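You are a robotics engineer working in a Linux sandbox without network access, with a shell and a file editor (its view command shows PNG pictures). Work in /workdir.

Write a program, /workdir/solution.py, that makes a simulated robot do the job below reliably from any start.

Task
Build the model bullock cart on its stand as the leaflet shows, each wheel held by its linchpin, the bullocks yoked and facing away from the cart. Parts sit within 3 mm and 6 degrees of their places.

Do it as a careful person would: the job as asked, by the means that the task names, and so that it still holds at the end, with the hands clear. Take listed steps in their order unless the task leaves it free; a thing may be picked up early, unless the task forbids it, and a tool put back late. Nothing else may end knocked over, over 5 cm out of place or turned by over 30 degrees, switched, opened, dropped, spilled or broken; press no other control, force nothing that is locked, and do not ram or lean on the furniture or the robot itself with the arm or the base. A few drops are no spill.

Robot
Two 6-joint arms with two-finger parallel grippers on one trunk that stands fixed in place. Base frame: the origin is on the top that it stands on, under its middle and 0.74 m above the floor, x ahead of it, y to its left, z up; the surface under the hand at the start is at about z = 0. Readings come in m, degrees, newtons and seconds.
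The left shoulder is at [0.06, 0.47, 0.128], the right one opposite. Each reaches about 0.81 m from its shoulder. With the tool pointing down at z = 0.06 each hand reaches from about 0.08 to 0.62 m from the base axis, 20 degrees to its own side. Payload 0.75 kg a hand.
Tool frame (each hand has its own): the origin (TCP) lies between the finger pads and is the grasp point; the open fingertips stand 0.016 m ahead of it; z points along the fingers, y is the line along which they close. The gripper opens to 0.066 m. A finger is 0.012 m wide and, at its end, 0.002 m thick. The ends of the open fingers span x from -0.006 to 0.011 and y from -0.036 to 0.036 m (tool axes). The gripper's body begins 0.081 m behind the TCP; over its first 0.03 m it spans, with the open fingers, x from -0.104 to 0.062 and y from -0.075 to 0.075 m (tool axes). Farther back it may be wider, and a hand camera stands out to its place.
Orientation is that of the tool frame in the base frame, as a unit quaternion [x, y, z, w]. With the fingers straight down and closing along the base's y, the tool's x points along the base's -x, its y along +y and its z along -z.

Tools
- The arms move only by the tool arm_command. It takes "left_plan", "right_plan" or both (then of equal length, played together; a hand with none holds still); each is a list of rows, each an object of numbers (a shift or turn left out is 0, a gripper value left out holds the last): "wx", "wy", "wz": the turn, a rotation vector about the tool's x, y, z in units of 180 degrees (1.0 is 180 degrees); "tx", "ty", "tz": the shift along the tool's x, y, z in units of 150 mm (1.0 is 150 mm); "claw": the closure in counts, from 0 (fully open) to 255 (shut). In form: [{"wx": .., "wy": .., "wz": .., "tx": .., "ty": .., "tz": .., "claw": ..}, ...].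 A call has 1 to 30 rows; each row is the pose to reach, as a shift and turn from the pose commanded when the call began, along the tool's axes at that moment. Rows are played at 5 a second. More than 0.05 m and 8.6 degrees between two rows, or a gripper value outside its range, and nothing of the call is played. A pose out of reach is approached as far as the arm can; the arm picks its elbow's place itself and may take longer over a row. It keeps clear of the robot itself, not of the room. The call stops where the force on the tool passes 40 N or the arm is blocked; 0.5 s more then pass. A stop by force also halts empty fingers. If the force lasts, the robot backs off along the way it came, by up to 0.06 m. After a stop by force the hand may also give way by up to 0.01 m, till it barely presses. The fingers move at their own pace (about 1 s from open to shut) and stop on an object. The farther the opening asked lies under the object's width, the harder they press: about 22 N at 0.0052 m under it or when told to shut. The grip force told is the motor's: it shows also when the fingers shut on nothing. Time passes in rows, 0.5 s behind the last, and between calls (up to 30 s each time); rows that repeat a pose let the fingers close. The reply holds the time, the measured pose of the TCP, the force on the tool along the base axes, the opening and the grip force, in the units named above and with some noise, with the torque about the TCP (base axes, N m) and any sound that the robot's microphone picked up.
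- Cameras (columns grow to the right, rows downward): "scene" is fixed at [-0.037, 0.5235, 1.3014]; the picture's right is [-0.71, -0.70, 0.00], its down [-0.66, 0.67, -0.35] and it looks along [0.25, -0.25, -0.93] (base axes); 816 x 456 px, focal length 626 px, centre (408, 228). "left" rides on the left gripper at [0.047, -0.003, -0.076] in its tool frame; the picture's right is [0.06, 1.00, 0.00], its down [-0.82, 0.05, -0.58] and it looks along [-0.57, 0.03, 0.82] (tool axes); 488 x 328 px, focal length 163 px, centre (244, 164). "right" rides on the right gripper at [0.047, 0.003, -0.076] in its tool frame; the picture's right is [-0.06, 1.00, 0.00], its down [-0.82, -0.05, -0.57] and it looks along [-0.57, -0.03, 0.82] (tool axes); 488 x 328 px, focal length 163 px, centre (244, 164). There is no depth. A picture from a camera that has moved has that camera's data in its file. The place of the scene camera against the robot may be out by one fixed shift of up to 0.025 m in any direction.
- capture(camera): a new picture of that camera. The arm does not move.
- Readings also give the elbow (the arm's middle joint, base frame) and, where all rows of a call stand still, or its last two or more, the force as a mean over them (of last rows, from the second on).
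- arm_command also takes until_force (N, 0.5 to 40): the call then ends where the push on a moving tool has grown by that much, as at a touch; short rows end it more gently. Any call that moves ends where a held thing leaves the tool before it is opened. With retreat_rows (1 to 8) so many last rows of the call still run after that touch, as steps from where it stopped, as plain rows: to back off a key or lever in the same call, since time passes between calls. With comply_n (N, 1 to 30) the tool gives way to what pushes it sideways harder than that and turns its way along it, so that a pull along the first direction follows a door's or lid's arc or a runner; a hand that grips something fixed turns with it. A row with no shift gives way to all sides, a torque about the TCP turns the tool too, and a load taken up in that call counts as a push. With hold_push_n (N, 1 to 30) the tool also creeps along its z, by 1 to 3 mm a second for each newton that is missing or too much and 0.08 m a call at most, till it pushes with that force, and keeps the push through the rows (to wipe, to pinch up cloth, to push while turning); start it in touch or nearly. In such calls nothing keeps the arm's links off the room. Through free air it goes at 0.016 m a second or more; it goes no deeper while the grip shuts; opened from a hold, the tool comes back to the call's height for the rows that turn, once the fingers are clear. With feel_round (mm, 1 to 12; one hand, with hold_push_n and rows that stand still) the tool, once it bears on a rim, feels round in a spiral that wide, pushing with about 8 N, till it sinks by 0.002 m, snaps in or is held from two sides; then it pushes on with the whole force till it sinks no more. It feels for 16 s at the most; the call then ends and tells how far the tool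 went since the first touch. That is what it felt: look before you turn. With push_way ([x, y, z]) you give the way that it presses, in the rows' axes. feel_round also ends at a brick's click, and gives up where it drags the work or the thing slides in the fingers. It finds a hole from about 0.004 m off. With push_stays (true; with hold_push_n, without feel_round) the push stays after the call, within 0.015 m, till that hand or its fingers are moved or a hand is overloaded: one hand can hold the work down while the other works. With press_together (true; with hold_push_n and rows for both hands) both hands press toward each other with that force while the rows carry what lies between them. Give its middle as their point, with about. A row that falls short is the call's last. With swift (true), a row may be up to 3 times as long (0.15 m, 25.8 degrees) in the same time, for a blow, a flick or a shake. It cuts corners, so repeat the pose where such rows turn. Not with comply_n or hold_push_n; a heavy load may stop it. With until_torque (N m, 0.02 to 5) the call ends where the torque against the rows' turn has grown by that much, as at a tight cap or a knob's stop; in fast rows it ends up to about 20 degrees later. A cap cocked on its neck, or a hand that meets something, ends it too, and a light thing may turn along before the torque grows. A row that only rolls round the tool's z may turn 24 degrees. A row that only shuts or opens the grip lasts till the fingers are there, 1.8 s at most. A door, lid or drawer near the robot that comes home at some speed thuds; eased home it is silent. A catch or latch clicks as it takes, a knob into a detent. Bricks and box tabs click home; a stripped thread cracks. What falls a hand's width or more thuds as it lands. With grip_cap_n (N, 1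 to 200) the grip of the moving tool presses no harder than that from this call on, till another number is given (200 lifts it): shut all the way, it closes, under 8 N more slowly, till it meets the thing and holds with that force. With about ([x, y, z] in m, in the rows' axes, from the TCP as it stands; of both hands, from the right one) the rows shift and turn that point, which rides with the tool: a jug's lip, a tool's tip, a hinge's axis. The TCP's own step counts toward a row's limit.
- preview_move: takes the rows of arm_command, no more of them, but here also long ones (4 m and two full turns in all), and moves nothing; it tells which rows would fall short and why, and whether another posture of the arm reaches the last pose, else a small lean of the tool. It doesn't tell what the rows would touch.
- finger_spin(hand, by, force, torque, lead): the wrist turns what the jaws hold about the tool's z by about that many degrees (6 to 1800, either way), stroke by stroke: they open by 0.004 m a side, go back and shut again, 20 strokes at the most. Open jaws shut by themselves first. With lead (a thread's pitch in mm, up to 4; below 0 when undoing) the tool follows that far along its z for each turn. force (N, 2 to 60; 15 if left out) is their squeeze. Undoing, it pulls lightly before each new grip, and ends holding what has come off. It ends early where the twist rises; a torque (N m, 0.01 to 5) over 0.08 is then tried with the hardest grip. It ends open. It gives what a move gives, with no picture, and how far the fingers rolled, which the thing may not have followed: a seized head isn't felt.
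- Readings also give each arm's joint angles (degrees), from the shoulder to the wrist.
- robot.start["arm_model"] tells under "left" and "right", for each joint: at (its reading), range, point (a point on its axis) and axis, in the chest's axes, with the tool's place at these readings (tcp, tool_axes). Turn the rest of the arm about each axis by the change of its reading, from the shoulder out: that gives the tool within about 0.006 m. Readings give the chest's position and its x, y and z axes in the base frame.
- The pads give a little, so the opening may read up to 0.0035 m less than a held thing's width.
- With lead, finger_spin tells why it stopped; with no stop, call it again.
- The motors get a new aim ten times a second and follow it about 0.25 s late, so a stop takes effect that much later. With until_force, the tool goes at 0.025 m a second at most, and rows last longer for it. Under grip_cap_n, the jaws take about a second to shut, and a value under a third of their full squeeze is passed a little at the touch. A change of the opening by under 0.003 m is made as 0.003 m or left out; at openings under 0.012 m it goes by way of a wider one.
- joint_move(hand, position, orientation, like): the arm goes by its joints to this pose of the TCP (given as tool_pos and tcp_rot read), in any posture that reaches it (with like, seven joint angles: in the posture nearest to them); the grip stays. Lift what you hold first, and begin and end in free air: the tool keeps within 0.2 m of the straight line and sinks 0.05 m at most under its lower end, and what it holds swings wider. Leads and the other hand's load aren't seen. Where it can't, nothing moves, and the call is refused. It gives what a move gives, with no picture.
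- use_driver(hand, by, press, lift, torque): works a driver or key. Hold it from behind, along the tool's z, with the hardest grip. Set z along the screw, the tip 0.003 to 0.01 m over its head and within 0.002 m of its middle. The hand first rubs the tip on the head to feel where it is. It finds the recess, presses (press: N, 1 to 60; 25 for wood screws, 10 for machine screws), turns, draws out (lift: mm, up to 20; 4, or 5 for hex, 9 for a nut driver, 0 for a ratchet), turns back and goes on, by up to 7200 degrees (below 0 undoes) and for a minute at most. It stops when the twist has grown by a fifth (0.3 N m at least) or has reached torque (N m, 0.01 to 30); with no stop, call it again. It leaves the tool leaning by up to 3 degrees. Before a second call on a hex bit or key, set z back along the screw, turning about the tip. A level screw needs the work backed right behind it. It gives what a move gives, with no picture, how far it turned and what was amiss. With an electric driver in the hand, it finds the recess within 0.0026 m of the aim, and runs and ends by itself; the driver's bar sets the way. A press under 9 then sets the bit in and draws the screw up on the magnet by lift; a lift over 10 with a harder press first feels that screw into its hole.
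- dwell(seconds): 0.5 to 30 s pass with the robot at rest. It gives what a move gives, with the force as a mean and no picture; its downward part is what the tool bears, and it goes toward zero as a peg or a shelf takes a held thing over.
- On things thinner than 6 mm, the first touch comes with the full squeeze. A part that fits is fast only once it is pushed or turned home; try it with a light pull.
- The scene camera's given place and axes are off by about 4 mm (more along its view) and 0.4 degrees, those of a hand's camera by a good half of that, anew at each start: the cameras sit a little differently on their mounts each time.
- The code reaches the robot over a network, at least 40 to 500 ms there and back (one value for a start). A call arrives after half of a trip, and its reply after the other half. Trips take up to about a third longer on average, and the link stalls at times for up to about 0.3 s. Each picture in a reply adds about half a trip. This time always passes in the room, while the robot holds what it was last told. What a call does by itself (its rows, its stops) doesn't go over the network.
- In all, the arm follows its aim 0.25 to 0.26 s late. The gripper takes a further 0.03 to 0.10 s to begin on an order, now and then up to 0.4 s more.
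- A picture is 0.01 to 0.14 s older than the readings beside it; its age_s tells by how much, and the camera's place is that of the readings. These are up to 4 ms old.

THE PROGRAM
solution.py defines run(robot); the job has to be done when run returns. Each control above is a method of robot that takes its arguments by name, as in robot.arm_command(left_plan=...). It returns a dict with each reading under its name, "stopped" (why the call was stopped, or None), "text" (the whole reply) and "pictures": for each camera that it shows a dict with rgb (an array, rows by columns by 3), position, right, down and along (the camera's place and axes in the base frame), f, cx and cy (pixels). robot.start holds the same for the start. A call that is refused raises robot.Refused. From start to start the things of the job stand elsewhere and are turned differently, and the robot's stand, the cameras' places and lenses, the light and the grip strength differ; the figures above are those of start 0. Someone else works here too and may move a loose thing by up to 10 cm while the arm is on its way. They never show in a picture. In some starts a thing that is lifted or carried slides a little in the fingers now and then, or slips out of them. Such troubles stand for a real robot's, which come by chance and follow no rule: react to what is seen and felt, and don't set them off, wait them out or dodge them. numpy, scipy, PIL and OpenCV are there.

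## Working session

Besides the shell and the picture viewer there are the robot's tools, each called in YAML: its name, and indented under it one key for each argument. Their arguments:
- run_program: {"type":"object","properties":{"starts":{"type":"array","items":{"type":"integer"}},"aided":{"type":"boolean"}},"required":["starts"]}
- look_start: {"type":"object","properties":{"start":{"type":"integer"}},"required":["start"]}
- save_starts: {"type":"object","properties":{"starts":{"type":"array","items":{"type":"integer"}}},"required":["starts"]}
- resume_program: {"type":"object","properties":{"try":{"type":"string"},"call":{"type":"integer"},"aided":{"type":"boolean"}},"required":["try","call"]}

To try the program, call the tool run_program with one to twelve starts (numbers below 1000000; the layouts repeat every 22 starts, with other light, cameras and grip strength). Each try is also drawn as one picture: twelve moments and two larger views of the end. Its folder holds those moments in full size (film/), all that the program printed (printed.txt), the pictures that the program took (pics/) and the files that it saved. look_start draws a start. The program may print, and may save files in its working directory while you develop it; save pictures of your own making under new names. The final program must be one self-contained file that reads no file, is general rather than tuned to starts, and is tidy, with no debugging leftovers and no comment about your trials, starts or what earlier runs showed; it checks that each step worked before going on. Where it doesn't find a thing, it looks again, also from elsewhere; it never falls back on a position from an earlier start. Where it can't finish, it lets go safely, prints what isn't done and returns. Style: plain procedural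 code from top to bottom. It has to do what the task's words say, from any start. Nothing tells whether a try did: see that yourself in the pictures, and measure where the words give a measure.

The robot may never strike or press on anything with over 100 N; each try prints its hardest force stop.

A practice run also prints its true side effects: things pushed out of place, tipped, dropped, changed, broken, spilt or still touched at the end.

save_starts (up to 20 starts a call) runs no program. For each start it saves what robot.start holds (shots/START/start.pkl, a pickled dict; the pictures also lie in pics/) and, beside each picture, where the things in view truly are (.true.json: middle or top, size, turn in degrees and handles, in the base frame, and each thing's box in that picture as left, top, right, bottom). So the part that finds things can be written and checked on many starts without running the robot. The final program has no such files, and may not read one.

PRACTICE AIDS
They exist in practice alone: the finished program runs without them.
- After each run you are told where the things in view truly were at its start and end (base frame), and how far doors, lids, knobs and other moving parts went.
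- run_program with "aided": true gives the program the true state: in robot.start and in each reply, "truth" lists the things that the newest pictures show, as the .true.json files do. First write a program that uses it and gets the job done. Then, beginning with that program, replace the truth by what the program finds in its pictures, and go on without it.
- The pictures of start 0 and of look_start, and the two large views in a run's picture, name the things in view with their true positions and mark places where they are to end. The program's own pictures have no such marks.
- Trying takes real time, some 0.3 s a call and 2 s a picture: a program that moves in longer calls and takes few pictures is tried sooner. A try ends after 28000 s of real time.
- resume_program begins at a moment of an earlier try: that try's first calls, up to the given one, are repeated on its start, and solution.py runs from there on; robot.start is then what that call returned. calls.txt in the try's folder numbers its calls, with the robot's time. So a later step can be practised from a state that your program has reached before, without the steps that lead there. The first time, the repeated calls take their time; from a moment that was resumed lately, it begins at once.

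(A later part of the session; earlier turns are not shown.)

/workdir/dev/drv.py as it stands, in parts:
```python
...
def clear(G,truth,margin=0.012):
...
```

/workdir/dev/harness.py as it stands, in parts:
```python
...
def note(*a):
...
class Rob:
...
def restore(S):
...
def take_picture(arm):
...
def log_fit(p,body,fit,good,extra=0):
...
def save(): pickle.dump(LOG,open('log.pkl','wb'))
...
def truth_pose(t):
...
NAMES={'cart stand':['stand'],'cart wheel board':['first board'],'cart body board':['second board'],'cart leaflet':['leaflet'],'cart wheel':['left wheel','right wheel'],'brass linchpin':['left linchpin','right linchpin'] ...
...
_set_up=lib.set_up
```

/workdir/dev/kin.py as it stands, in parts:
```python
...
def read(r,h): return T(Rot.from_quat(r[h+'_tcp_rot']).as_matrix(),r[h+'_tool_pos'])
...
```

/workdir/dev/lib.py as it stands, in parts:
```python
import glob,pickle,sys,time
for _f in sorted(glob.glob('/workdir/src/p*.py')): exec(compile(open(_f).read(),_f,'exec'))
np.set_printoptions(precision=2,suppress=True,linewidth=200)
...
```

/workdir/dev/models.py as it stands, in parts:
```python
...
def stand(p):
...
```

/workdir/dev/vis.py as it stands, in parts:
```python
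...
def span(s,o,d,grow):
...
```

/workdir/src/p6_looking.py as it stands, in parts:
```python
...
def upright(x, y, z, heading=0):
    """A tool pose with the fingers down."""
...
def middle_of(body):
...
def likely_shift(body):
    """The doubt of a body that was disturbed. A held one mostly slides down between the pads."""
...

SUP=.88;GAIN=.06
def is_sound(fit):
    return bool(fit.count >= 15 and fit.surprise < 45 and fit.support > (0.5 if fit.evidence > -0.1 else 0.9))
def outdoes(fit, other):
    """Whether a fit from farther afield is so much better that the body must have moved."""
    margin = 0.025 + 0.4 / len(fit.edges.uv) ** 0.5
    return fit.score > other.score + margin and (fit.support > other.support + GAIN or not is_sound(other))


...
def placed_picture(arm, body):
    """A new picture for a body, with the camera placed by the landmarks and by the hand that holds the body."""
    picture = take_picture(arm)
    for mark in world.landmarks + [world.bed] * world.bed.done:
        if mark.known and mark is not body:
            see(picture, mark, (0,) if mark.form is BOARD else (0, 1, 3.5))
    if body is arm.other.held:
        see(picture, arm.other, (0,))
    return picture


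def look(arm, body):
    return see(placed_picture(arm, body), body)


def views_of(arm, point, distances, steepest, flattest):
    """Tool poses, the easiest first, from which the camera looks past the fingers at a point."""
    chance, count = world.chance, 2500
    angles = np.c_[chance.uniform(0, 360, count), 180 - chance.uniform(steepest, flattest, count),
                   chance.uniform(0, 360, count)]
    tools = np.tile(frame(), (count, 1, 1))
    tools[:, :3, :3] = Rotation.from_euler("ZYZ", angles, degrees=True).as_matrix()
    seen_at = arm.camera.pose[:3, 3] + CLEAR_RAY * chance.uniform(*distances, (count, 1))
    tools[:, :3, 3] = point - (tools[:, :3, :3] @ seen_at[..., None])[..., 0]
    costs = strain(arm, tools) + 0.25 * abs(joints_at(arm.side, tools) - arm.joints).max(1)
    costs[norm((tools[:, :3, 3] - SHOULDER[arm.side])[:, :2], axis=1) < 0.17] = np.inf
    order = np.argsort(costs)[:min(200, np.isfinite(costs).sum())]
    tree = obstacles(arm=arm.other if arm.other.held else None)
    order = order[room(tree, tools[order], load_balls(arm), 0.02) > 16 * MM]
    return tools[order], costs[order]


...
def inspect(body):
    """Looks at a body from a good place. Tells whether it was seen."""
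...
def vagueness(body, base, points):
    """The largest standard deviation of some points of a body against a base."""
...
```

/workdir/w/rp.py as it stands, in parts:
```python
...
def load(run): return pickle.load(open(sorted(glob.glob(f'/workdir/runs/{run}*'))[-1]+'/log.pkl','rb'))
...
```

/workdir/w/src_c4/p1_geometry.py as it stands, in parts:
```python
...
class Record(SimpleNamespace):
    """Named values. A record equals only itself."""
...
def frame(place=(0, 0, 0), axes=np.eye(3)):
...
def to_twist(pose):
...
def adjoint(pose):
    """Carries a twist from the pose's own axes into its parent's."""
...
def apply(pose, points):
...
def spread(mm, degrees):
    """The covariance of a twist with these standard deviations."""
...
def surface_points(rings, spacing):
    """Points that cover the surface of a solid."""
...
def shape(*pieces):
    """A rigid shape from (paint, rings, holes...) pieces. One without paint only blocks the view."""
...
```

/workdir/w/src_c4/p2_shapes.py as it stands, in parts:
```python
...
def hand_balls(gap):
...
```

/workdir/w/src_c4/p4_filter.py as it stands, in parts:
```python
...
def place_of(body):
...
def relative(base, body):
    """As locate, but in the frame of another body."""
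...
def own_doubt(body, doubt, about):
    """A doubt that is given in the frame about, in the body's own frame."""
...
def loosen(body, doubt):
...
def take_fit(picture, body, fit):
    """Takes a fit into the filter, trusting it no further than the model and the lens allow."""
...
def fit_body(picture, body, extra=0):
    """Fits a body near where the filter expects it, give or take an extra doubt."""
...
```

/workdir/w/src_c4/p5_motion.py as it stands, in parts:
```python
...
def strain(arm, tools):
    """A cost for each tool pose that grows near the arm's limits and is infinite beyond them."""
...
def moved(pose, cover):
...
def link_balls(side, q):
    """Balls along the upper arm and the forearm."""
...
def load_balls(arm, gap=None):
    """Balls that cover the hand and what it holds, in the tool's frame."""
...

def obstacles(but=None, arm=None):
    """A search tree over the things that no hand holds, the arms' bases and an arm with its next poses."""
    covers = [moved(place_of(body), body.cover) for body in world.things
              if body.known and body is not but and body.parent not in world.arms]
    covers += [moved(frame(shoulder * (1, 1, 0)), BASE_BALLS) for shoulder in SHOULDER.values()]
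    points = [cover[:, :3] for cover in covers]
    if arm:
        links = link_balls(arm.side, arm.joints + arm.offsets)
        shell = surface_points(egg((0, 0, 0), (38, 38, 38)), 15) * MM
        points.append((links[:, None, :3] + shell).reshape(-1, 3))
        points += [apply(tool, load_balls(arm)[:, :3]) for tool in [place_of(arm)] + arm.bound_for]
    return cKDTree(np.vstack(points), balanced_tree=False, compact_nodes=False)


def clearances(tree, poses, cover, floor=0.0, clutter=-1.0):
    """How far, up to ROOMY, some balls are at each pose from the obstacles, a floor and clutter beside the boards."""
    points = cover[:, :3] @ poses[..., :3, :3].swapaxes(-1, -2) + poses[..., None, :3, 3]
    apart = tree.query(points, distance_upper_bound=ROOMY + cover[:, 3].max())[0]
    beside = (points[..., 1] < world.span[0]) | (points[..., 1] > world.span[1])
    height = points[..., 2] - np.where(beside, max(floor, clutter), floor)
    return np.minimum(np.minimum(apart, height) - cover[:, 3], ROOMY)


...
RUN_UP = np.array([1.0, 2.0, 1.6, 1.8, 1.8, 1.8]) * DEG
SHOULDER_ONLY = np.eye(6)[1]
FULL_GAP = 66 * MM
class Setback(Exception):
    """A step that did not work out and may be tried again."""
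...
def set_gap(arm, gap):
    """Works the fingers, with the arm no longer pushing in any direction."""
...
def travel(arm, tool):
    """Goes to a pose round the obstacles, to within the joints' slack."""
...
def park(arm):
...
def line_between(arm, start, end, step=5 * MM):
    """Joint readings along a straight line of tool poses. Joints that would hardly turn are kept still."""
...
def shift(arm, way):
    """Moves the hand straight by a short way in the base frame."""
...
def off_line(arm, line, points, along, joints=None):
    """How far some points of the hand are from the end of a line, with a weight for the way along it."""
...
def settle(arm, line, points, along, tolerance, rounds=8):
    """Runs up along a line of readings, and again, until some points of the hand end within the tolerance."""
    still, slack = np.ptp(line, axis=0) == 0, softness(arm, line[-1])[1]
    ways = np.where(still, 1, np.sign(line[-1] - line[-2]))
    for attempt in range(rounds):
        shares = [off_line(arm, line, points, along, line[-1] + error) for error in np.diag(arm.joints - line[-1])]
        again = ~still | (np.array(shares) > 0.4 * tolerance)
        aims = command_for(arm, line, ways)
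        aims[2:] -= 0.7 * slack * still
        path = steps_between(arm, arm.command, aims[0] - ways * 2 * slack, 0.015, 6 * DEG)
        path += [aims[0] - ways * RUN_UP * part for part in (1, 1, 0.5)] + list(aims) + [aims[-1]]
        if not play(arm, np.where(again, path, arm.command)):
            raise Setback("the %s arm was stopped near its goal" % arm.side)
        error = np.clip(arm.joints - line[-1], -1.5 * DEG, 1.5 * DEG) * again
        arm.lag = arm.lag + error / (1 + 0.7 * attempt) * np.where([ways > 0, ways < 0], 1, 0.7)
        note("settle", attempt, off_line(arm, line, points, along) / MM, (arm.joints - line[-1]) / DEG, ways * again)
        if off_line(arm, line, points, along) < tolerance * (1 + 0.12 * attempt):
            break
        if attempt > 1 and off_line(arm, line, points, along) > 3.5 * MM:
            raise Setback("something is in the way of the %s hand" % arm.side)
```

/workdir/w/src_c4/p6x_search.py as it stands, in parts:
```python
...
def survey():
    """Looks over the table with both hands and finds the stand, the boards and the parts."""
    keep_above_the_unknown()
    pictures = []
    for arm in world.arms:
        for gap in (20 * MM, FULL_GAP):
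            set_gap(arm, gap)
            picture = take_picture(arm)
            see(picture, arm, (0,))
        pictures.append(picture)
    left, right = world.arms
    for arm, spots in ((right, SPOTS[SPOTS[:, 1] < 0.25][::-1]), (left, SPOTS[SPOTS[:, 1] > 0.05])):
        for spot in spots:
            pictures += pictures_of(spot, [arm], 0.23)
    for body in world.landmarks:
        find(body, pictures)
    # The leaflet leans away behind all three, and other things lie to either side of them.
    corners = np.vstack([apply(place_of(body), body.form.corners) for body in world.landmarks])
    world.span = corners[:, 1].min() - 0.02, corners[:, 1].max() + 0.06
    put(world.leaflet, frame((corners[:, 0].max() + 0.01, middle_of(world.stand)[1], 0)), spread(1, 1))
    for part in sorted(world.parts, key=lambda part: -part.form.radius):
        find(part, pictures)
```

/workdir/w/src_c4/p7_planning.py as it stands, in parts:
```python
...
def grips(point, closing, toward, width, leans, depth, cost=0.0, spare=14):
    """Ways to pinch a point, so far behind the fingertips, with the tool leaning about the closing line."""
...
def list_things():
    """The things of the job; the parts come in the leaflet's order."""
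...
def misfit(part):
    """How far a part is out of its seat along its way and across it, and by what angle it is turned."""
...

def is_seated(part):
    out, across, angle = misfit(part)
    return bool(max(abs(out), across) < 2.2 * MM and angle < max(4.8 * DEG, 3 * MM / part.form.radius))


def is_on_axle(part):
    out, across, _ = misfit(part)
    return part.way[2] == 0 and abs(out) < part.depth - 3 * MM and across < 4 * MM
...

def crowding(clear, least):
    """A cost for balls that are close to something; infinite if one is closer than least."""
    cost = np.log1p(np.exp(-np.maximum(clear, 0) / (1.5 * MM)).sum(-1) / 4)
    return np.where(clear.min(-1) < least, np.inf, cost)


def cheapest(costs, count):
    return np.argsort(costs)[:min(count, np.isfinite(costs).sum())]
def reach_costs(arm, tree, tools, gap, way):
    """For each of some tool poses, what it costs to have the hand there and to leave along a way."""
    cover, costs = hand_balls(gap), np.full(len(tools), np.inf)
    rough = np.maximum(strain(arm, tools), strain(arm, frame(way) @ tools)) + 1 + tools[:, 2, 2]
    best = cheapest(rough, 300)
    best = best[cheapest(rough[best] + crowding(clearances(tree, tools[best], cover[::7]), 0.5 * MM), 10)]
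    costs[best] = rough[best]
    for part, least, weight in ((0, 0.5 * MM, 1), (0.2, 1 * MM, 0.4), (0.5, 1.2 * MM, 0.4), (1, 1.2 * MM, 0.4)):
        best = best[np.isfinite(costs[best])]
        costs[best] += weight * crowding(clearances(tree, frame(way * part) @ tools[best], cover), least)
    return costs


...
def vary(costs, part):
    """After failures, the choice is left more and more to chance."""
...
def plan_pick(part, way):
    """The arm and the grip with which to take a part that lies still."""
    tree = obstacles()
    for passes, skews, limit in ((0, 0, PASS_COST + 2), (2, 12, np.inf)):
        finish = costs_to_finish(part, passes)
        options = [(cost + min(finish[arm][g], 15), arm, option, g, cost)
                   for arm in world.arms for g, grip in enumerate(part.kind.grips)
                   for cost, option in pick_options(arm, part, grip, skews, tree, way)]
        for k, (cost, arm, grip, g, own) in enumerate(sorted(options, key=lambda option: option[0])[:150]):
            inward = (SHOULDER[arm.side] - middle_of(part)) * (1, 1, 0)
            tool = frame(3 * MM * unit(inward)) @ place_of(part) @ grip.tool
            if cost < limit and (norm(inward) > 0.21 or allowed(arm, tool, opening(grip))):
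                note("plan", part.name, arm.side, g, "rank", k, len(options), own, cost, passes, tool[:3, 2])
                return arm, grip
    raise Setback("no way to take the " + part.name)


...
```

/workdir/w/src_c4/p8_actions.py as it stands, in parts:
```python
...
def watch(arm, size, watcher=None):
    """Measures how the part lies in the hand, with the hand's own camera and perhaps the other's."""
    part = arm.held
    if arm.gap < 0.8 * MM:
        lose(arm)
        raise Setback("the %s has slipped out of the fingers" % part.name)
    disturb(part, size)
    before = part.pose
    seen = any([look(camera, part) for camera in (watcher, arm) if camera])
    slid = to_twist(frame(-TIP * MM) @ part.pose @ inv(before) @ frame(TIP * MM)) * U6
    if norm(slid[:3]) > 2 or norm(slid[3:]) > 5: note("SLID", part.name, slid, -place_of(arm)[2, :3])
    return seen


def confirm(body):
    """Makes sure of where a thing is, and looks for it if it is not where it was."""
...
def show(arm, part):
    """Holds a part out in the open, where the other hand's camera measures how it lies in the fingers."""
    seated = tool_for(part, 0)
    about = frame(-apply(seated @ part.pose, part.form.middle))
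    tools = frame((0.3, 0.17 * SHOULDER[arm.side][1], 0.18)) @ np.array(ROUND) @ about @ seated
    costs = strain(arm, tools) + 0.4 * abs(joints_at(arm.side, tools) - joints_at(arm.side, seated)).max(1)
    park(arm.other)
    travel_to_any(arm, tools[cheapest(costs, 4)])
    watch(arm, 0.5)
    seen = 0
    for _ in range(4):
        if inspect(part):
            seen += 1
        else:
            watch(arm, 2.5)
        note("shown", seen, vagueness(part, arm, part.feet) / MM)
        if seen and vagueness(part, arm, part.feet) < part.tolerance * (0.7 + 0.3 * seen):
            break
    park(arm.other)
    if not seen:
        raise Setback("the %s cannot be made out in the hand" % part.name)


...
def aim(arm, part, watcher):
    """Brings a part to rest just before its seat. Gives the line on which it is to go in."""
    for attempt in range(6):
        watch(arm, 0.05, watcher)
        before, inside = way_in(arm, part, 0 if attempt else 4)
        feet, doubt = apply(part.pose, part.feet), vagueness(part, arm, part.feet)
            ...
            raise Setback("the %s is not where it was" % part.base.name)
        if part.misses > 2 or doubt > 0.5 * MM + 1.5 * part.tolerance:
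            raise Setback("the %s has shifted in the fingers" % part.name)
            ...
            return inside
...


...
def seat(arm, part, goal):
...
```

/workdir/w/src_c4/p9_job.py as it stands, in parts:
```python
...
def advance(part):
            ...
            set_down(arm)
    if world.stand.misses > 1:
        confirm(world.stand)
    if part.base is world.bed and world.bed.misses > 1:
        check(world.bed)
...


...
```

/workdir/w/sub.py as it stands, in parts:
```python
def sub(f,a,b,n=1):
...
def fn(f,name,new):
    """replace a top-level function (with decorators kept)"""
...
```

View /workdir/w/b.png

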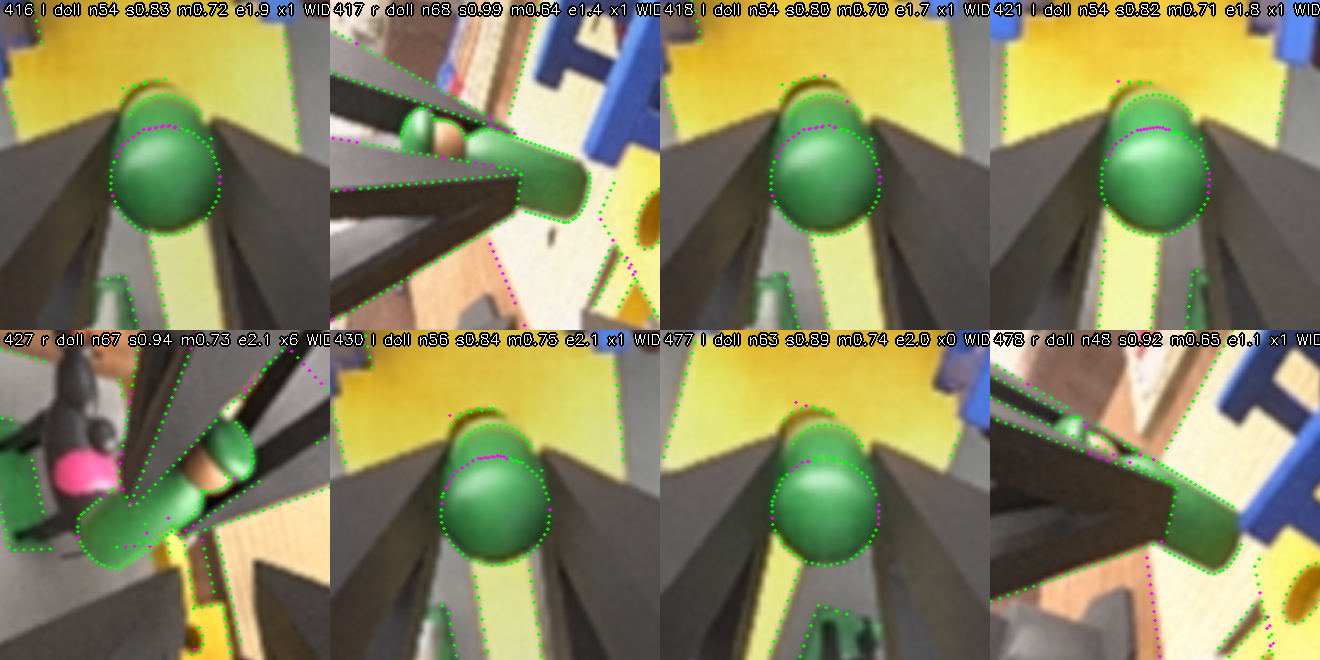

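View /workdir/w/a.png

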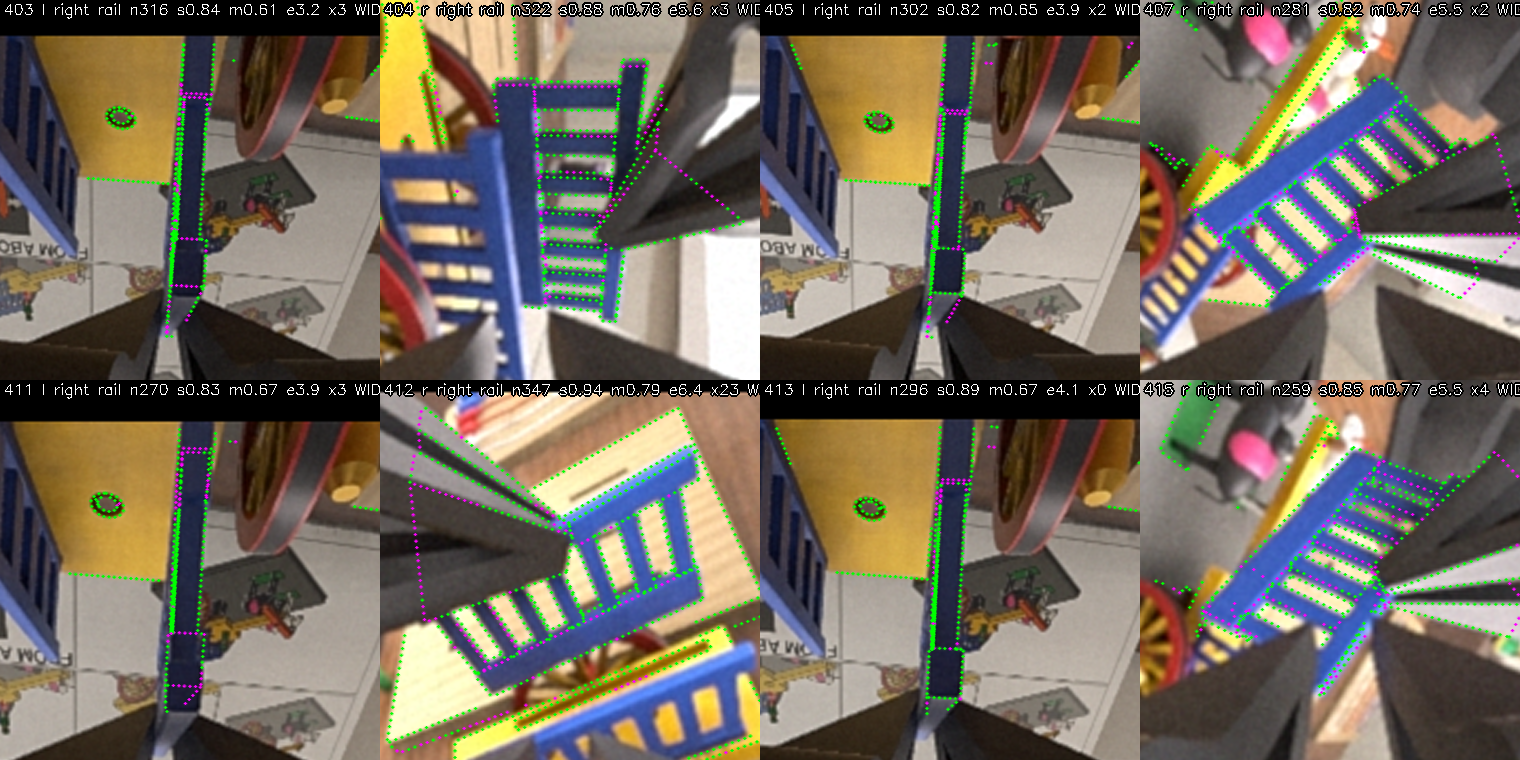

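```bash
cd /workdir; cat > w/e2.py <<'E'
import sys; sys.path.insert(0,'/workdir/w')
from sub import *
sub('p6','SUP=.88;GAIN=.06\n','')
sub('p6','other.support + GAIN','other.support + 0.03')
fn('p6','see','''
def see(picture, body, enough=0.93):
    """Fits a body, farther afield till enough of its outline is borne out, and takes that in. None: not in view."""
    best, extra = None, 0
    for wider in (0, 1, 3.5):
        fit = fit_body(picture, body, likely_shift(body) * wider**2)
        if fit and (not best or outdoes(fit, best)):
            best, extra = fit, likely_shift(body) * wider**2
        if not best or is_sound(best) * (1 if best.merit > 0.72 else best.support) >= enough:
            break
    good = best and is_sound(best)
    log_fit(picture, body, best, good, extra)
    if good:
        loosen(body, extra)
        take_fit(picture, body, best)
        body.misses = 0
    elif best and best.edges.weight.sum() > 40:
        body.misses += 1
    return good
''')
sub('p6','see(picture, mark, (0,) if mark.form is BOARD else (0, 1, 3.5))','see(picture, mark, 0.6 if mark.form is BOARD else 0.85)')
sub('p6','see(picture, arm.other, (0,))','see(picture, arm.other, 0)')
sub('p6x','see(picture, arm, (0,))','see(picture, arm, 0)')
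sub('p6','''def look(arm, body):
    return see(placed_picture(arm, body), body)''','''def look(arm, body, enough=0.93):
    return see(placed_picture(arm, body), body, enough)''')
# --- slabs
fn('p5','obstacles','''
def obstacles(but=None, arm=None):
    """The things that no hand holds, the arms' bases and an arm with its next poses, as points and as slabs."""
    covers = [moved(place_of(body), body.cover) for body in world.things
              if body.known and body is not but and body.parent not in world.arms and body.form is not BOARD]
    covers += [moved(frame(shoulder * (1, 1, 0)), BASE_BALLS) for shoulder in SHOULDER.values()]
    points = [cover[:, :3] for cover in covers]
    if arm:
        links = link_balls(arm.side, arm.joints + arm.offsets)
        shell = surface_points(egg((0, 0, 0), (38, 38, 38)), 15) * MM
        points.append((links[:, None, :3] + shell).reshape(-1, 3))
        points += [apply(tool, load_balls(arm)[:, :3]) for tool in [place_of(arm)] + arm.bound_for]
    return Record(tree=cKDTree(np.vstack(points), balanced_tree=False, compact_nodes=False),
                  slabs=[(inv(place_of(mark)), mark.form.solids[0]) for mark in world.landmarks if mark.known])
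''')
fn('p5','clearances','''
def clearances(scene, poses, cover, floor=0.0, clutter=-1.0):
    """How far, up to ROOMY, some balls are at each pose from the obstacles, a floor and clutter beside the boards."""
    points = cover[:, :3] @ poses[..., :3, :3].swapaxes(-1, -2) + poses[..., None, :3, 3]
    apart = scene.tree.query(points, distance_upper_bound=ROOMY + cover[:, 3].max())[0]
    for inward, slab in scene.slabs:
        apart = np.minimum(apart, (apply(inward, points) @ slab.normals.T - slab.offsets).max(-1))
    beside = (points[..., 1] < world.span[0]) | (points[..., 1] > world.span[1])
    height = points[..., 2] - np.where(beside, max(floor, clutter), floor)
    return np.minimum(np.minimum(apart, height) - cover[:, 3], ROOMY)
''')
import re,glob
for f in glob.glob('/workdir/src/p*.py'):
    s=open(f).read(); s=re.sub(r'(?<![\w.])tree(?![\w=])','scene',s); open(f,'w').write(s)
sub('p7','scene = cKDTree(hand_balls(give.width + LET_GO)[:, :3])','scene = Record(tree=cKDTree(hand_balls(give.width + LET_GO)[:, :3]), slabs=[])')
sub('p5','''        arm.lag = arm.lag + error / (1 + 0.7 * attempt) * np.where([ways > 0, ways < 0], 1, 0.7)
''','''        arm.lag = arm.lag + error / (1 + 0.7 * attempt) * np.where([ways > 0, ways < 0], 1, 0.7)
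        arm.lag = np.clip(arm.lag, -MOST_LAG, MOST_LAG)
''')
sub('p5','SHOULDER_ONLY = ','MOST_LAG = 0.9 * DEG\nSHOULDER_ONLY = ')
fn('p7','crowding','''
def crowding(clear, least):
    """A cost for balls that are close to something; infinite if one is closer than least."""
    nearest = clear.min(-1)
    cost = np.log1p(np.exp(-np.maximum(clear, 0) / (1.5 * MM)).sum(-1) / 4) + np.clip(2 - nearest / MM, 0, 2)
    return np.where(nearest < least, np.inf, cost)
''')
sub('p7','''    rough = np.maximum(strain(arm, tools), strain(arm, frame(way) @ tools)) + 1 + tools[:, 2, 2]
''','''    rough = np.maximum(strain(arm, tools), strain(arm, frame(1.4 * way) @ tools)) + 1 + tools[:, 2, 2]
    rough += np.maximum(norm(tools[:, :3, 3] - SHOULDER[arm.side], axis=1) - 0.56, 0) / 0.04
''')
sub('p7','''    for passes, skews, limit in ((0, 0, PASS_COST + 2), (2, 12, np.inf)):
''','''    small = part.form.radius < 0.03
    for passes, skews, limit in ((0, 0, PASS_COST + 2), (2, 12 * (small or part.tries > 2), np.inf)):
''')
fn('p7','is_seated','''
def is_seated(part):
    out, across, angle = misfit(part)
    if part.form is PIN:
        return bool(abs(out) < 2.4 * MM and across < 3.5 * MM and angle < 14 * DEG)
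    return bool(max(abs(out), across) < 2.4 * MM and angle < max(4.8 * DEG, 3 * MM / part.form.radius))
''')
sub('p8','''    seen = any([look(camera, part) for camera in (watcher, arm) if camera])
    slid''','''    seen = watcher and look(watcher, part)
    seen = look(arm, part, 0 if seen else 0.65) or seen
    slid''')
sub('p8','''    for _ in range(4):
        if inspect(part):
            seen += 1
        else:
            watch(arm, 2.5)
''','''    for attempt in range(5):
        if inspect(part):
            seen += 1
        elif not seen:
            watch(arm, attempt)
''')
sub('p8','''        if part.misses > 2 or doubt > 0.5 * MM + 1.5 * part.tolerance:''','''        if part.misses > 2 + part.tries or doubt > (0.8 + 0.2 * part.tries) * MM + 1.5 * part.tolerance:''')
sub('p9','''    if world.stand.misses > 1:
        confirm(world.stand)
''','''    for mark in world.landmarks:
        if mark.misses > 1:
            confirm(mark)
''')
E
python3 w/e2.py; grep -n "tree" src/*.py; grep -n "(0,)" src/*.py dev/harness.py w/bench.py w/d2.py
```

```text
src/p5_motion.py:47:    return Record(tree=cKDTree(np.vstack(points), balanced_tree=False, compact_nodes=False),
src/p5_motion.py:54:    apart = scene.tree.query(points, distance_upper_bound=ROOMY + cover[:, 3].max())[0]
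src/p7_planning.py:167:    scene = Record(tree=cKDTree(hand_balls(give.width + LET_GO)[:, :3]), slabs=[])
dev/harness.py:79:        see(take_picture(a),a,(0,)); park(a.other)
dev/harness.py:82:        set_gap(a,.02); see(take_picture(a),a,(0,)); set_gap(a,.066)
dev/harness.py:88:    for a in world.arms: see(take_picture(a),a,(0,))
dev/harness.py:93:        set_gap(a,.02); see(take_picture(a),a,(0,)); set_gap(a,.066)
w/d2.py:15:        if i<4: see(p,p.arm,(0,))
```

```bash
cd /workdir; sed -i 's/see(p,p.arm,(0,))/see(p,p.arm,0)/' w/d2.py; cat > w/e3.py <<'E'
import sys; sys.path.insert(0,'/workdir/w')
from sub import *
fn('p6','put','''
def put(body, pose, doubt, parent=None):
    """Forgets where a thing was and takes it to be at this pose, with a doubt given in the base's axes."""
    world.doubt[body.slot], world.doubt[:, body.slot] = 0, 0
    body.pose, body.parent, body.known = pose, parent, True
    loosen(body, own_doubt(body, doubt, frame(middle_of(body))))
''')
open('/workdir/src/p8x_pins.py','w').write('''

# ---------------------------------------------------------------- setting a linchpin upright
# A linchpin has play in its hole and topples across the axle. Once its head has been pushed
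# a little past the middle, friction holds it there.

HEAD, HEAD_RADIUS = 28 * MM * Z, 6 * MM
ROCKING = adjoint(frame(7.7 * MM * Z)) @ np.r_[0, 0, 0, 5 * DEG * Y]
MOST_LEAN, PAST_MIDDLE, NUDGE_GAP = 1.7 * MM, 0.9 * MM, 36 * MM


def lean_of(pin, arm=None):
    """How far the head of a seated linchpin stands off its hole, toward the front of the cart."""
    put(pin, pin.seat, spread(0.3, 0.7), world.stand)
    loosen(pin, np.outer(ROCKING, ROCKING))
    if not (arm and look(arm, pin, 0) or inspect(pin)):
        raise Setback("the %s cannot be made out in its hole" % pin.name)
    note("lean", (apply(pin.pose, HEAD) - apply(pin.seat, HEAD)) / MM, to_twist(pin.pose)[3:] / DEG, vagueness(pin, world.stand, [HEAD]) / MM, true_tilt(pin))
    return apply(pin.pose, HEAD)[0] - pin.seat[0, 3]


def plan_nudge(pin):
    """An arm and a pose in the cart's frame with the fingers before and behind the head, the camera outward."""
    tools = np.array([grip.tool for grip in grips(apply(pin.seat, HEAD) / MM, X, -Z, 0, range(-50, 51, 10), 0)])
    inward, scene = tools[:, 1, 0] * pin.seat[1, 3] < 0, obstacles(pin)
    costs = [vary(reach_costs(arm, scene, place_of(world.stand) @ tools, NUDGE_GAP, 25 * MM * Z) + 1.5 * inward, pin)
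             for arm in world.arms]
    a, t = np.unravel_index(np.argmin(costs), np.shape(costs))
    note("nudge", a, costs[a][t], tools[t][:3, 2], inward[t])
    if np.isinf(costs[a][t]):
        raise Setback("no way to reach the " + pin.name)
    return world.arms[a], tools[t]


def straighten(pin):
    """Pushes the head with one finger, by shutting the hand part way beside it, until the pin stands upright."""
    lean = lean_of(pin)
    if abs(lean) < MOST_LEAN:
        return
    arm, tool = plan_nudge(pin)
    park(arm.other)
    set_gap(arm, NUDGE_GAP)
    travel(arm, frame(25 * MM * Z) @ place_of(world.stand) @ tool)
    try:
        placed_picture(arm, pin)
        for attempt in range(5):
            side = np.sign(lean)
            beside = place_of(world.stand) @ frame(-3 * MM * side * X) @ tool
            line = line_between(arm, frame(15 * MM * Z) @ beside, beside)
            if off_line(arm, line, FINGERTIPS, 1) > 1.5 * MM:
                settle(arm, line, FINGERTIPS, 1, 1.2 * MM, 4)
                lean = lean_of(pin, arm)
            if abs(lean) >= MOST_LEAN and np.sign(lean) == side:
                off = side * (pin.seat[0, 3] - apply(relative(world.stand, arm)[0], FINGERTIPS)[0, 0])
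                set_gap(arm, 2 * (off + HEAD_RADIUS - PAST_MIDDLE))
                note("pushed", off / MM, 2 * (off + HEAD_RADIUS - PAST_MIDDLE) / MM, arm.gap / MM)
                lean_of(pin, arm)
                set_gap(arm, NUDGE_GAP)
                lean = lean_of(pin, arm)
            if abs(lean) < MOST_LEAN:
                return
    finally:
        shift(arm, 25 * MM * Z)
    raise Setback("the %s does not stay upright" % pin.name)
''')
s=open('/workdir/dev/harness.py').read()
s=s.replace('see(take_picture(a),a,(0,))','see(take_picture(a),a,0)')
s+='''
def true_tilt(b):
    T=[t for t in getattr(world.robot,'truth',[]) if b.name in NAMES.get(t['name'],[])]
    if not T: return 'TRUE ?'
    t=min(T,key=lambda t:norm(t['centre']-middle_of(b))); return f"TRUE {t.get('tilt')} {t['centre']}"
lib.true_tilt=true_tilt
def reboot(robot,run,call):
    """state of a checkpoint, without running the job"""
    keep=lib.renew_command; lib.renew_command=lambda a:None
    _set_up(Record(start=pickle.load(open('/workdir/shots/0/start.pkl','rb')))); lib.renew_command=keep; world.robot=Rob(robot); list_things()
    restore(pickle.load(open(f'/workdir/runs/{run}/cp{call}.pkl','rb'))); Rob.calls=call
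    return {b.name:b for b in world.bodies}
'''
open('/workdir/dev/harness.py','w').write(s)
E
python3 w/e3.py; cat > solution.py <<'E'
import sys; sys.path.insert(0,'/workdir/dev')
from harness import *
def run(robot):
  try:
    B=reboot(robot,'022_start0',262); pin=B['left linchpin']
    straighten(pin)
    world.robot.dwell(seconds=30); lean_of(pin)
    for past in (0.2,1.5,0.6,1.2):
        lib.PAST_MIDDLE=past*MM; note('PAST',past)
        lib.MOST_LEAN=.05*MM
        def once(arm,way):
            shift_(arm,way)
        import itertools
        lib.range=lambda *a: range(1) if a==(5,) else range(*a)
        try: straighten(pin)
        except Setback as e: note(e)
        world.robot.dwell(seconds=30); lean_of(pin)
  finally: save()
E
python3 -c "import solution"; grep -n "robot.start\|def reboot" dev/harness.py | head; sed -n 1,5p runs/022_start0/calls.txt; sed -n 258,266p runs/022_start0/calls.txt | cut -c1-120
```

```text
12:    def __init__(s,robot): s.r=robot; s.start=robot.start; s.Refused=robot.Refused; s.keep(robot.start)
110:def reboot(robot,run,call):
1 0.9 s joint_move
2 1.9 s joint_move
3 5.4 s arm_command
4 5.7 s capture
5 7.4 s arm_command
258 571.1 s arm_command
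259 573.4 s arm_command
260 573.6 s capture
261 578.5 s arm_command
262 578.8 s capture
263 584.1 s arm_command
264 584.3 s capture
265 586.4 s preview_move
266 588.0 s arm_command
```

resume_program:
  try: "022_start0"
  call: 262
  aided: true

```text
start 0: the program crashed; ended at 636 s after 38 calls; force stops 0; side effects: none; picture: runs/023_start0/film.png
truly, at the start (base frame, m): cart stand middle [0.328, 0.199, 0.04], turned -86.0 degrees; cart wheel middle [0.405, 0.525, 0.044], turned 0.0 degrees; brass linchpin middle [0.191, 0.578, 0.006], turned 168.0 degrees; cart side rail middle [0.416, -0.087, 0.026], turned -91.0 degrees; cart wheel middle [0.405, 0.45, 0.044], turned 0.0 degrees; brass linchpin middle [0.265, 0.47, 0.023], turned -90.0 degrees; cart side rail middle [0.415, -0.142, 0.026], turned -91.0 degrees; white toy bullock middle [0.394, 0.37, 0.047], turned -90.0 degrees; black toy bullock middle [0.417, -0.027, 0.047], turned -91.0 degrees; cart bed middle [0.354, 0.04, 0.035], turned -91.0 degrees; cart yoke middle [0.266, -0.088, 0.027], turned -91.0 degrees; cart body board middle [0.347, -0.04, 0.011], turned -91.0 degrees; cart leaflet middle [0.607, 0.179, 0.133], turned -91.0 degrees; green cloth middle [0.388, -0.278, 0.024], its own corners [[0.387, -0.268, 0.001], [0.304, -0.326, 0.002], [0.439, -0.246, 0.033], [0.515, -0.295, 0.001]], 17% lying open; cart wheel board middle [0.345, 0.45, 0.007], turned -90.0 degrees; yellow plug middle [0.259, -0.392, 0.02], turned -90.0 degrees
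truly, at the end (base frame, m): cart stand middle [0.328, 0.199, 0.04], turned -86.0 degrees; cart wheel middle [0.396, 0.16, 0.057], turned 4.0 degrees; brass linchpin middle [0.191, 0.578, 0.006], turned 168.0 degrees; cart side rail middle [0.416, -0.087, 0.026], turned -91.0 degrees; cart wheel middle [0.39, 0.248, 0.057], turned -176.0 degrees; brass linchpin middle [0.395, 0.144, 0.068], turned -165.0 degrees; cart side rail middle [0.415, -0.142, 0.026], turned -91.0 degrees; white toy bullock middle [0.394, 0.37, 0.047], turned -90.0 degrees; black toy bullock middle [0.417, -0.027, 0.047], turned -91.0 degrees; cart bed middle [0.354, 0.04, 0.035], turned -91.0 degrees; cart yoke middle [0.266, -0.088, 0.027], turned -91.0 degrees; green peg doll middle [0.183, 0.403, 0.021], turned -133.0 degrees; yellow plug middle [0.259, -0.434, 0.02], turned -90.0 degrees; yellow plug middle [0.259, -0.392, 0.02], turned -90.0 degrees; green plug middle [0.259, -0.476, 0.02], turned -90.0 degrees; green plug middle [0.259, -0.518, 0.02], turned -90.0 degrees
Traceback (most recent call last):
  File "solution.py", line 6, in run
    straighten(pin)
    ~~~~~~~~~~^^^^^
  File "/workdir/src/p8x_pins.py", line 64, in straighten
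    raise Setback("the %s does not stay upright" % pin.name)
lib.Setback: the left linchpin does not stay upright
```

```bash
cd /workdir; cat runs/023_start0/notes.txt | cut -c1-150; python3 w/v.py 023 0-11 300 4 pin
```

```text
[262] views left left linchpin 45 45 12.06 (np.float64(0.1094036229720252), np.float64(0.16940362297202521))
[264] lean [-1.95  0.01 -0.09] [-0.08 -5.36 -0.01] 0.46 TRUE 8 [0.398, 0.144, 0.068]
[264] nudge 0 0.75 [ 0.   -0.17 -0.98] False
[268] settle 0 0.39 [ 0.05 -0.05  0.05 -0.02 -0.04  0.14] [ 1.  1.  1.  0. -1. -1.]
[269] lean [-2.71  0.17 -0.33] [-0.09 -7.61 -0.  ] 0.31 TRUE 8 [0.398, 0.144, 0.068]
[270] pushed 2.70 15.61 15.80
[271] lean [ 2.74  0.2  -0.36] [-0.14  7.73  0.  ] 0.31 TRUE 8 [0.395, 0.144, 0.068]
[273] lean [ 2.72  0.21 -0.37] [-0.1   7.59  0.01] 0.31 TRUE 8 [0.395, 0.144, 0.068]
[274] settle 0 0.58 [ 0.01  0.08 -0.08 -0.13 -0.01 -0.07] [ 1.  1.  1.  0. -1. -1.]
[275] lean [ 2.59  0.19 -0.36] [-0.14  7.39  0.01] 0.32 TRUE 8 [0.395, 0.144, 0.068]
[276] pushed 2.86 15.91 15.80
[277] lean [-2.8   0.16 -0.35] [-0.15 -7.77  0.  ] 0.31 TRUE 8 [0.398, 0.144, 0.068]
[279] lean [-2.84  0.14 -0.35] [-0.08 -7.93  0.01] 0.31 TRUE 8 [0.398, 0.144, 0.068]
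[280] settle 0 1.06 [ 0.01  0.07 -0.08 -0.28  0.16  0.24] [ 1.  1.  1.  0. -1. -1.]
[281] lean [-2.69  0.17 -0.34] [-0.18 -7.69 -0.  ] 0.31 TRUE 8 [0.398, 0.144, 0.068]
[282] pushed 3.87 17.94 17.80
[283] lean [ 2.74  0.29 -0.39] [-0.19  7.43 -0.  ] 0.31 TRUE 8 [0.395, 0.144, 0.068]
[285] lean [ 2.89  0.21 -0.39] [-0.15  8.08  0.  ] 0.31 TRUE 8 [0.395, 0.144, 0.068]
[286] settle 0 0.22 [ 0.02 -0.05  0.1  -0.1  -0.11 -0.07] [ 1.  1.  1.  1. -1. -1.]
[287] lean [ 2.75  0.24 -0.42] [-0.17  7.84 -0.  ] 0.32 TRUE 8 [0.395, 0.144, 0.068]
[288] pushed 2.80 15.81 15.80
[289] lean [-2.74  0.18 -0.35] [-0.12 -7.67  0.01] 0.31 TRUE 8 [0.398, 0.144, 0.068]
[291] lean [-2.75  0.18 -0.35] [-0.1  -7.74  0.01] 0.31 TRUE 8 [0.398, 0.144, 0.068]
[292] settle 0 1.71 [-0.2   0.17 -0.42  0.04  0.39 -0.46] [ 1.  1.  1.  0. -1. -1.]
[293] settle 1 1.43 [ 0.21 -0.21  0.39 -0.08 -0.41  0.44] [ 1.  1.  1.  0. -1. -1.]
[294] settle 2 0.71 [ 0.09 -0.2   0.37 -0.11 -0.28  0.16] [ 1.  1.  1.  0. -1. -1.]
[295] lean [-2.7   0.14 -0.34] [-0.16 -7.78  0.  ] 0.31 TRUE 8 [0.398, 0.144, 0.068]
[296] pushed 3.15 16.49 16.80
[297] lean [ 2.66  0.26 -0.36] [-0.16  7.25 -0.  ] 0.31 TRUE 8 [0.395, 0.144, 0.068]
[299] lean [ 2.98  0.14 -0.39] [-0.15  8.41 -0.01] 0.31 TRUE 8 [0.395, 0.144, 0.068]
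```

View /workdir/w/a.png

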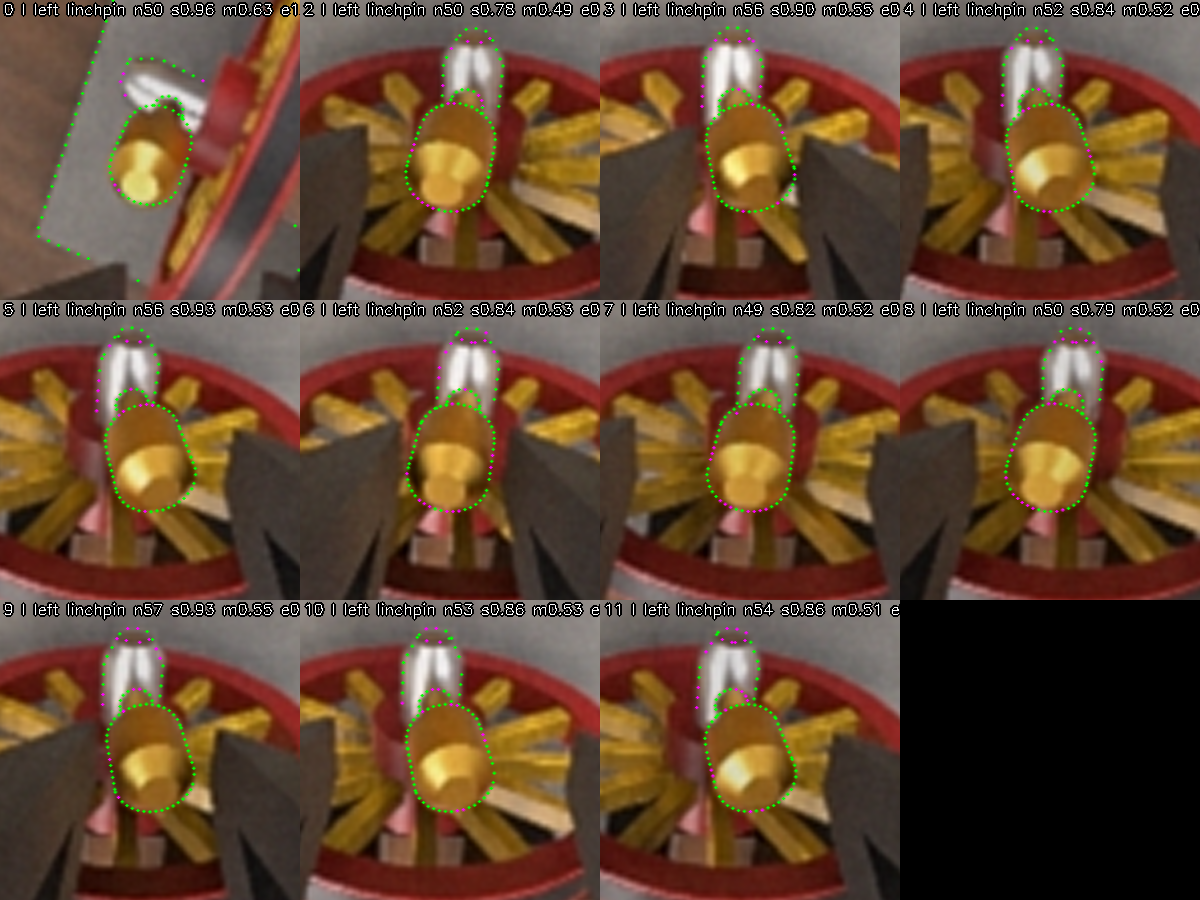

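```bash
cd /workdir; cat > w/pt.py <<'E'
import sys; sys.path.insert(0,'/workdir/w')
from rp import *
for run in sys.argv[1:]:
    L=load(run); last=None; print(run)
    for i,e in enumerate(L):
        T=e['truth'] or []; S=[t for t in T if t['name']=='cart stand']
        if not S: continue
        P=inv(truth_pose(S[0])); out=[]
        for t in T:
            c=apply(P,t['centre'])/MM
            if t['name'] in('brass linchpin','cart wheel') and abs(c[0]+65)<6 and abs(c[1])<66 and c[2]<70: out.append((t['name'][-3:],int(np.sign(c[1])),t['tilt'],np.round(c,0).tolist()))
        key=sorted((o[:3]) for o in out if o[0]=='pin')
        if key and key!=last and len(key)>=len(last or []): print(' ',i,e['call'],[(o[0],o[2],o[3]) for o in sorted(out)]); last=key
E
python3 w/pt.py 022_start4 022_start0 | cut -c1-220 | head -30; ls runs/017_start0 runs/018_start*/ | head -40
```

```text
022_start4
  93 223 [('eel', 90, [-64.0, -45.0, 57.0]), ('eel', 90, [-65.0, 43.0, 57.0]), ('pin', 8, [-66.0, 58.0, 68.0])]
  224 661 [('eel', 90, [-64.0, -45.0, 57.0]), ('eel', 90, [-65.0, 43.0, 57.0]), ('pin', 1, [-65.0, -59.0, 69.0]), ('pin', 8, [-66.0, 58.0, 68.0])]
  226 666 [('eel', 90, [-64.0, -45.0, 57.0]), ('eel', 90, [-65.0, 43.0, 57.0]), ('pin', 8, [-66.0, -59.0, 68.0]), ('pin', 8, [-66.0, 58.0, 68.0])]
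022_start0
  106 260 [('eel', 90, [-65.0, -45.0, 57.0]), ('eel', 90, [-65.0, 44.0, 57.0]), ('pin', 8, [-66.0, 60.0, 68.0])]
  231 601 [('eel', 90, [-65.0, -45.0, 57.0]), ('eel', 90, [-65.0, 44.0, 57.0]), ('pin', 1, [-65.0, -60.0, 68.0]), ('pin', 8, [-66.0, 60.0, 68.0])]
  233 606 [('eel', 90, [-65.0, -45.0, 57.0]), ('eel', 90, [-65.0, 44.0, 57.0]), ('pin', 8, [-66.0, -60.0, 68.0]), ('pin', 8, [-66.0, 60.0, 68.0])]
runs/017_start0:
calls.txt
cp100.pkl
cp102.pkl
cp111.pkl
cp126.pkl
cp145.pkl
cp161.pkl
cp166.pkl
cp188.pkl
cp204.pkl
cp207.pkl
cp226.pkl
cp240.pkl
cp243.pkl
cp26.pkl
cp278.pkl
cp288.pkl
cp40.pkl
cp43.pkl
cp59.pkl
cp74.pkl
cp76.pkl
cp87.pkl
film
film.png
log.pkl
notes.txt
pics
printed.txt
solution.py

runs/018_start0/:
calls.txt
cp112.pkl
cp115.pkl
cp196.pkl
cp211.pkl
cp215.pkl
cp250.pkl
```

```bash
cd /workdir; cat > w/pt2.py <<'E'
import sys; sys.path.insert(0,'/workdir/w')
from rp import *
for run in sys.argv[1:]:
    L=load(run); last=None; print(run,len(L))
    for i,e in enumerate(L):
        T=e.get('truth') or []
        out=[(t['name'][-3:],t['tilt'],t['centre']) for t in T if t['name'] in('brass linchpin','cart wheel') and .055<t['centre'][2]<.07]
        key=sorted(o[1] for o in out if o[0]=='pin')
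        if key and key!=last and len(key)>=len(last or []): print(' ',i,e['call'],out); last=key
E
python3 w/pt2.py 017_start0 018_start0 018_start1 018_start2 2>&1 | cut -c1-220 | head -30
```

```text
017_start0 114
  46 107 [('eel', 90, [0.39, 0.247, 0.057]), ('eel', 90, [0.396, 0.159, 0.057]), ('pin', 1, [0.397, 0.144, 0.068])]
  47 111 [('eel', 90, [0.39, 0.247, 0.057]), ('eel', 90, [0.396, 0.159, 0.057]), ('pin', 4, [0.397, 0.144, 0.068])]
  73 182 [('eel', 90, [0.39, 0.248, 0.057]), ('pin', 1, [0.388, 0.263, 0.069]), ('eel', 90, [0.396, 0.159, 0.057]), ('pin', 4, [0.396, 0.144, 0.068])]
  75 187 [('eel', 90, [0.39, 0.248, 0.057]), ('pin', 8, [0.387, 0.263, 0.068]), ('eel', 90, [0.396, 0.159, 0.057]), ('pin', 4, [0.396, 0.144, 0.068])]
018_start0 237
018_start1 57
018_start2 56
```

```bash
cd /workdir; cat > solution.py <<'E'
import sys; sys.path.insert(0,'/workdir/dev')
from harness import *
def run(robot):
  try:
    B=reboot(robot,'022_start0',262); pin=B['left linchpin']; stand=world.stand
    lean=lean_of(pin); arm,tool=plan_nudge(pin); set_gap(arm,24*MM)
    travel(arm, frame(25 * MM * Z) @ place_of(stand) @ tool); placed_picture(arm,pin)
    for d,g in ((.9,12.6),(.9,12.6),(.4,12.6),(0,12.6),(1.3,12.6),(.9,11),(.4,11),(0,11),(-.5,12.6),(-1,12.6),(-.9,11)):
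        side=np.sign(lean)
        for _ in range(3):
            beside = place_of(stand) @ frame(-d * MM * side * X) @ tool
            line = line_between(arm, frame(15 * MM * Z) @ beside, beside)
            off = side * (pin.seat[0, 3] - apply(relative(stand, arm)[0], FINGERTIPS)[0, 0])
            if abs(off-d*MM)<.25*MM and off_line(arm,line,FINGERTIPS,1)<1.5*MM: break
            settle(arm, line, FINGERTIPS, .3, .3 * MM, 4); placed_picture(arm,pin)
        off = side * (pin.seat[0, 3] - apply(relative(stand, arm)[0], FINGERTIPS)[0, 0])
        set_gap(arm,g*MM); note('CAGE side',side,'d',d,'off',off/MM,'gap',g,arm.gap/MM); lean_of(pin,arm)
        set_gap(arm,24*MM); lean=lean_of(pin,arm)
        if abs(lean)<2.2*MM: world.robot.dwell(seconds=30); lean=lean_of(pin,arm)
  finally: save()
E
```

```text
(no output)
```

resume_program:
  try: "022_start0"
  call: 262
  aided: true

```text
start 0: the program crashed; ended at 665 s after 28 calls; force stops 0; side effects: none; picture: runs/024_start0/film.png
truly, at the start (base frame, m): cart stand middle [0.328, 0.199, 0.04], turned -86.0 degrees; cart wheel middle [0.405, 0.525, 0.044], turned 0.0 degrees; brass linchpin middle [0.191, 0.578, 0.006], turned 168.0 degrees; cart side rail middle [0.416, -0.087, 0.026], turned -91.0 degrees; cart wheel middle [0.405, 0.45, 0.044], turned 0.0 degrees; brass linchpin middle [0.265, 0.47, 0.023], turned -90.0 degrees; cart side rail middle [0.415, -0.142, 0.026], turned -91.0 degrees; white toy bullock middle [0.394, 0.37, 0.047], turned -90.0 degrees; black toy bullock middle [0.417, -0.027, 0.047], turned -91.0 degrees; cart bed middle [0.354, 0.04, 0.035], turned -91.0 degrees; cart yoke middle [0.266, -0.088, 0.027], turned -91.0 degrees; cart body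 board middle [0.347, -0.04, 0.011], turned -91.0 degrees; cart leaflet middle [0.607, 0.179, 0.133], turned -91.0 degrees; green cloth middle [0.388, -0.278, 0.024], its own corners [[0.387, -0.268, 0.001], [0.304, -0.326, 0.002], [0.439, -0.246, 0.033], [0.515, -0.295, 0.001]], 17% lying open; cart wheel board middle [0.345, 0.45, 0.007], turned -90.0 degrees; yellow plug middle [0.259, -0.392, 0.02], turned -90.0 degrees
truly, at the end (base frame, m): cart stand middle [0.328, 0.199, 0.04], turned -86.0 degrees; cart wheel middle [0.396, 0.16, 0.057], turned 4.0 degrees; brass linchpin middle [0.191, 0.578, 0.006], turned 168.0 degrees; cart side rail middle [0.416, -0.087, 0.026], turned -91.0 degrees; cart wheel middle [0.39, 0.248, 0.057], turned -175.0 degrees; brass linchpin middle [0.397, 0.144, 0.068], turned -165.0 degrees; cart side rail middle [0.415, -0.142, 0.026], turned -91.0 degrees; white toy bullock middle [0.394, 0.37, 0.047], turned -90.0 degrees; black toy bullock middle [0.417, -0.027, 0.047], turned -91.0 degrees; cart bed middle [0.354, 0.04, 0.035], turned -91.0 degrees; cart yoke middle [0.266, -0.088, 0.027], turned -91.0 degrees; yellow plug middle [0.259, -0.434, 0.02], turned -90.0 degrees; yellow plug middle [0.259, -0.392, 0.02], turned -90.0 degrees; green plug middle [0.259, -0.476, 0.02], turned -90.0 degrees; green plug middle [0.259, -0.518, 0.02], turned -90.0 degrees; narrow lead board middle [0.355, -0.455, 0.007], turned -90.0 degrees
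Traceback (most recent call last):
  File "solution.py", line 19, in run
    if abs(lean)<2.2*MM: world.robot.dwell(seconds=30); lean=lean_of(pin,arm)
                                                             ~~~~~~~^^^^^^^^^
  File "/workdir/src/p8x_pins.py", line 17, in lean_of
    raise Setback("the %s cannot be made out in its hole" % pin.name)
lib.Setback: the left linchpin cannot be made out in its hole
```

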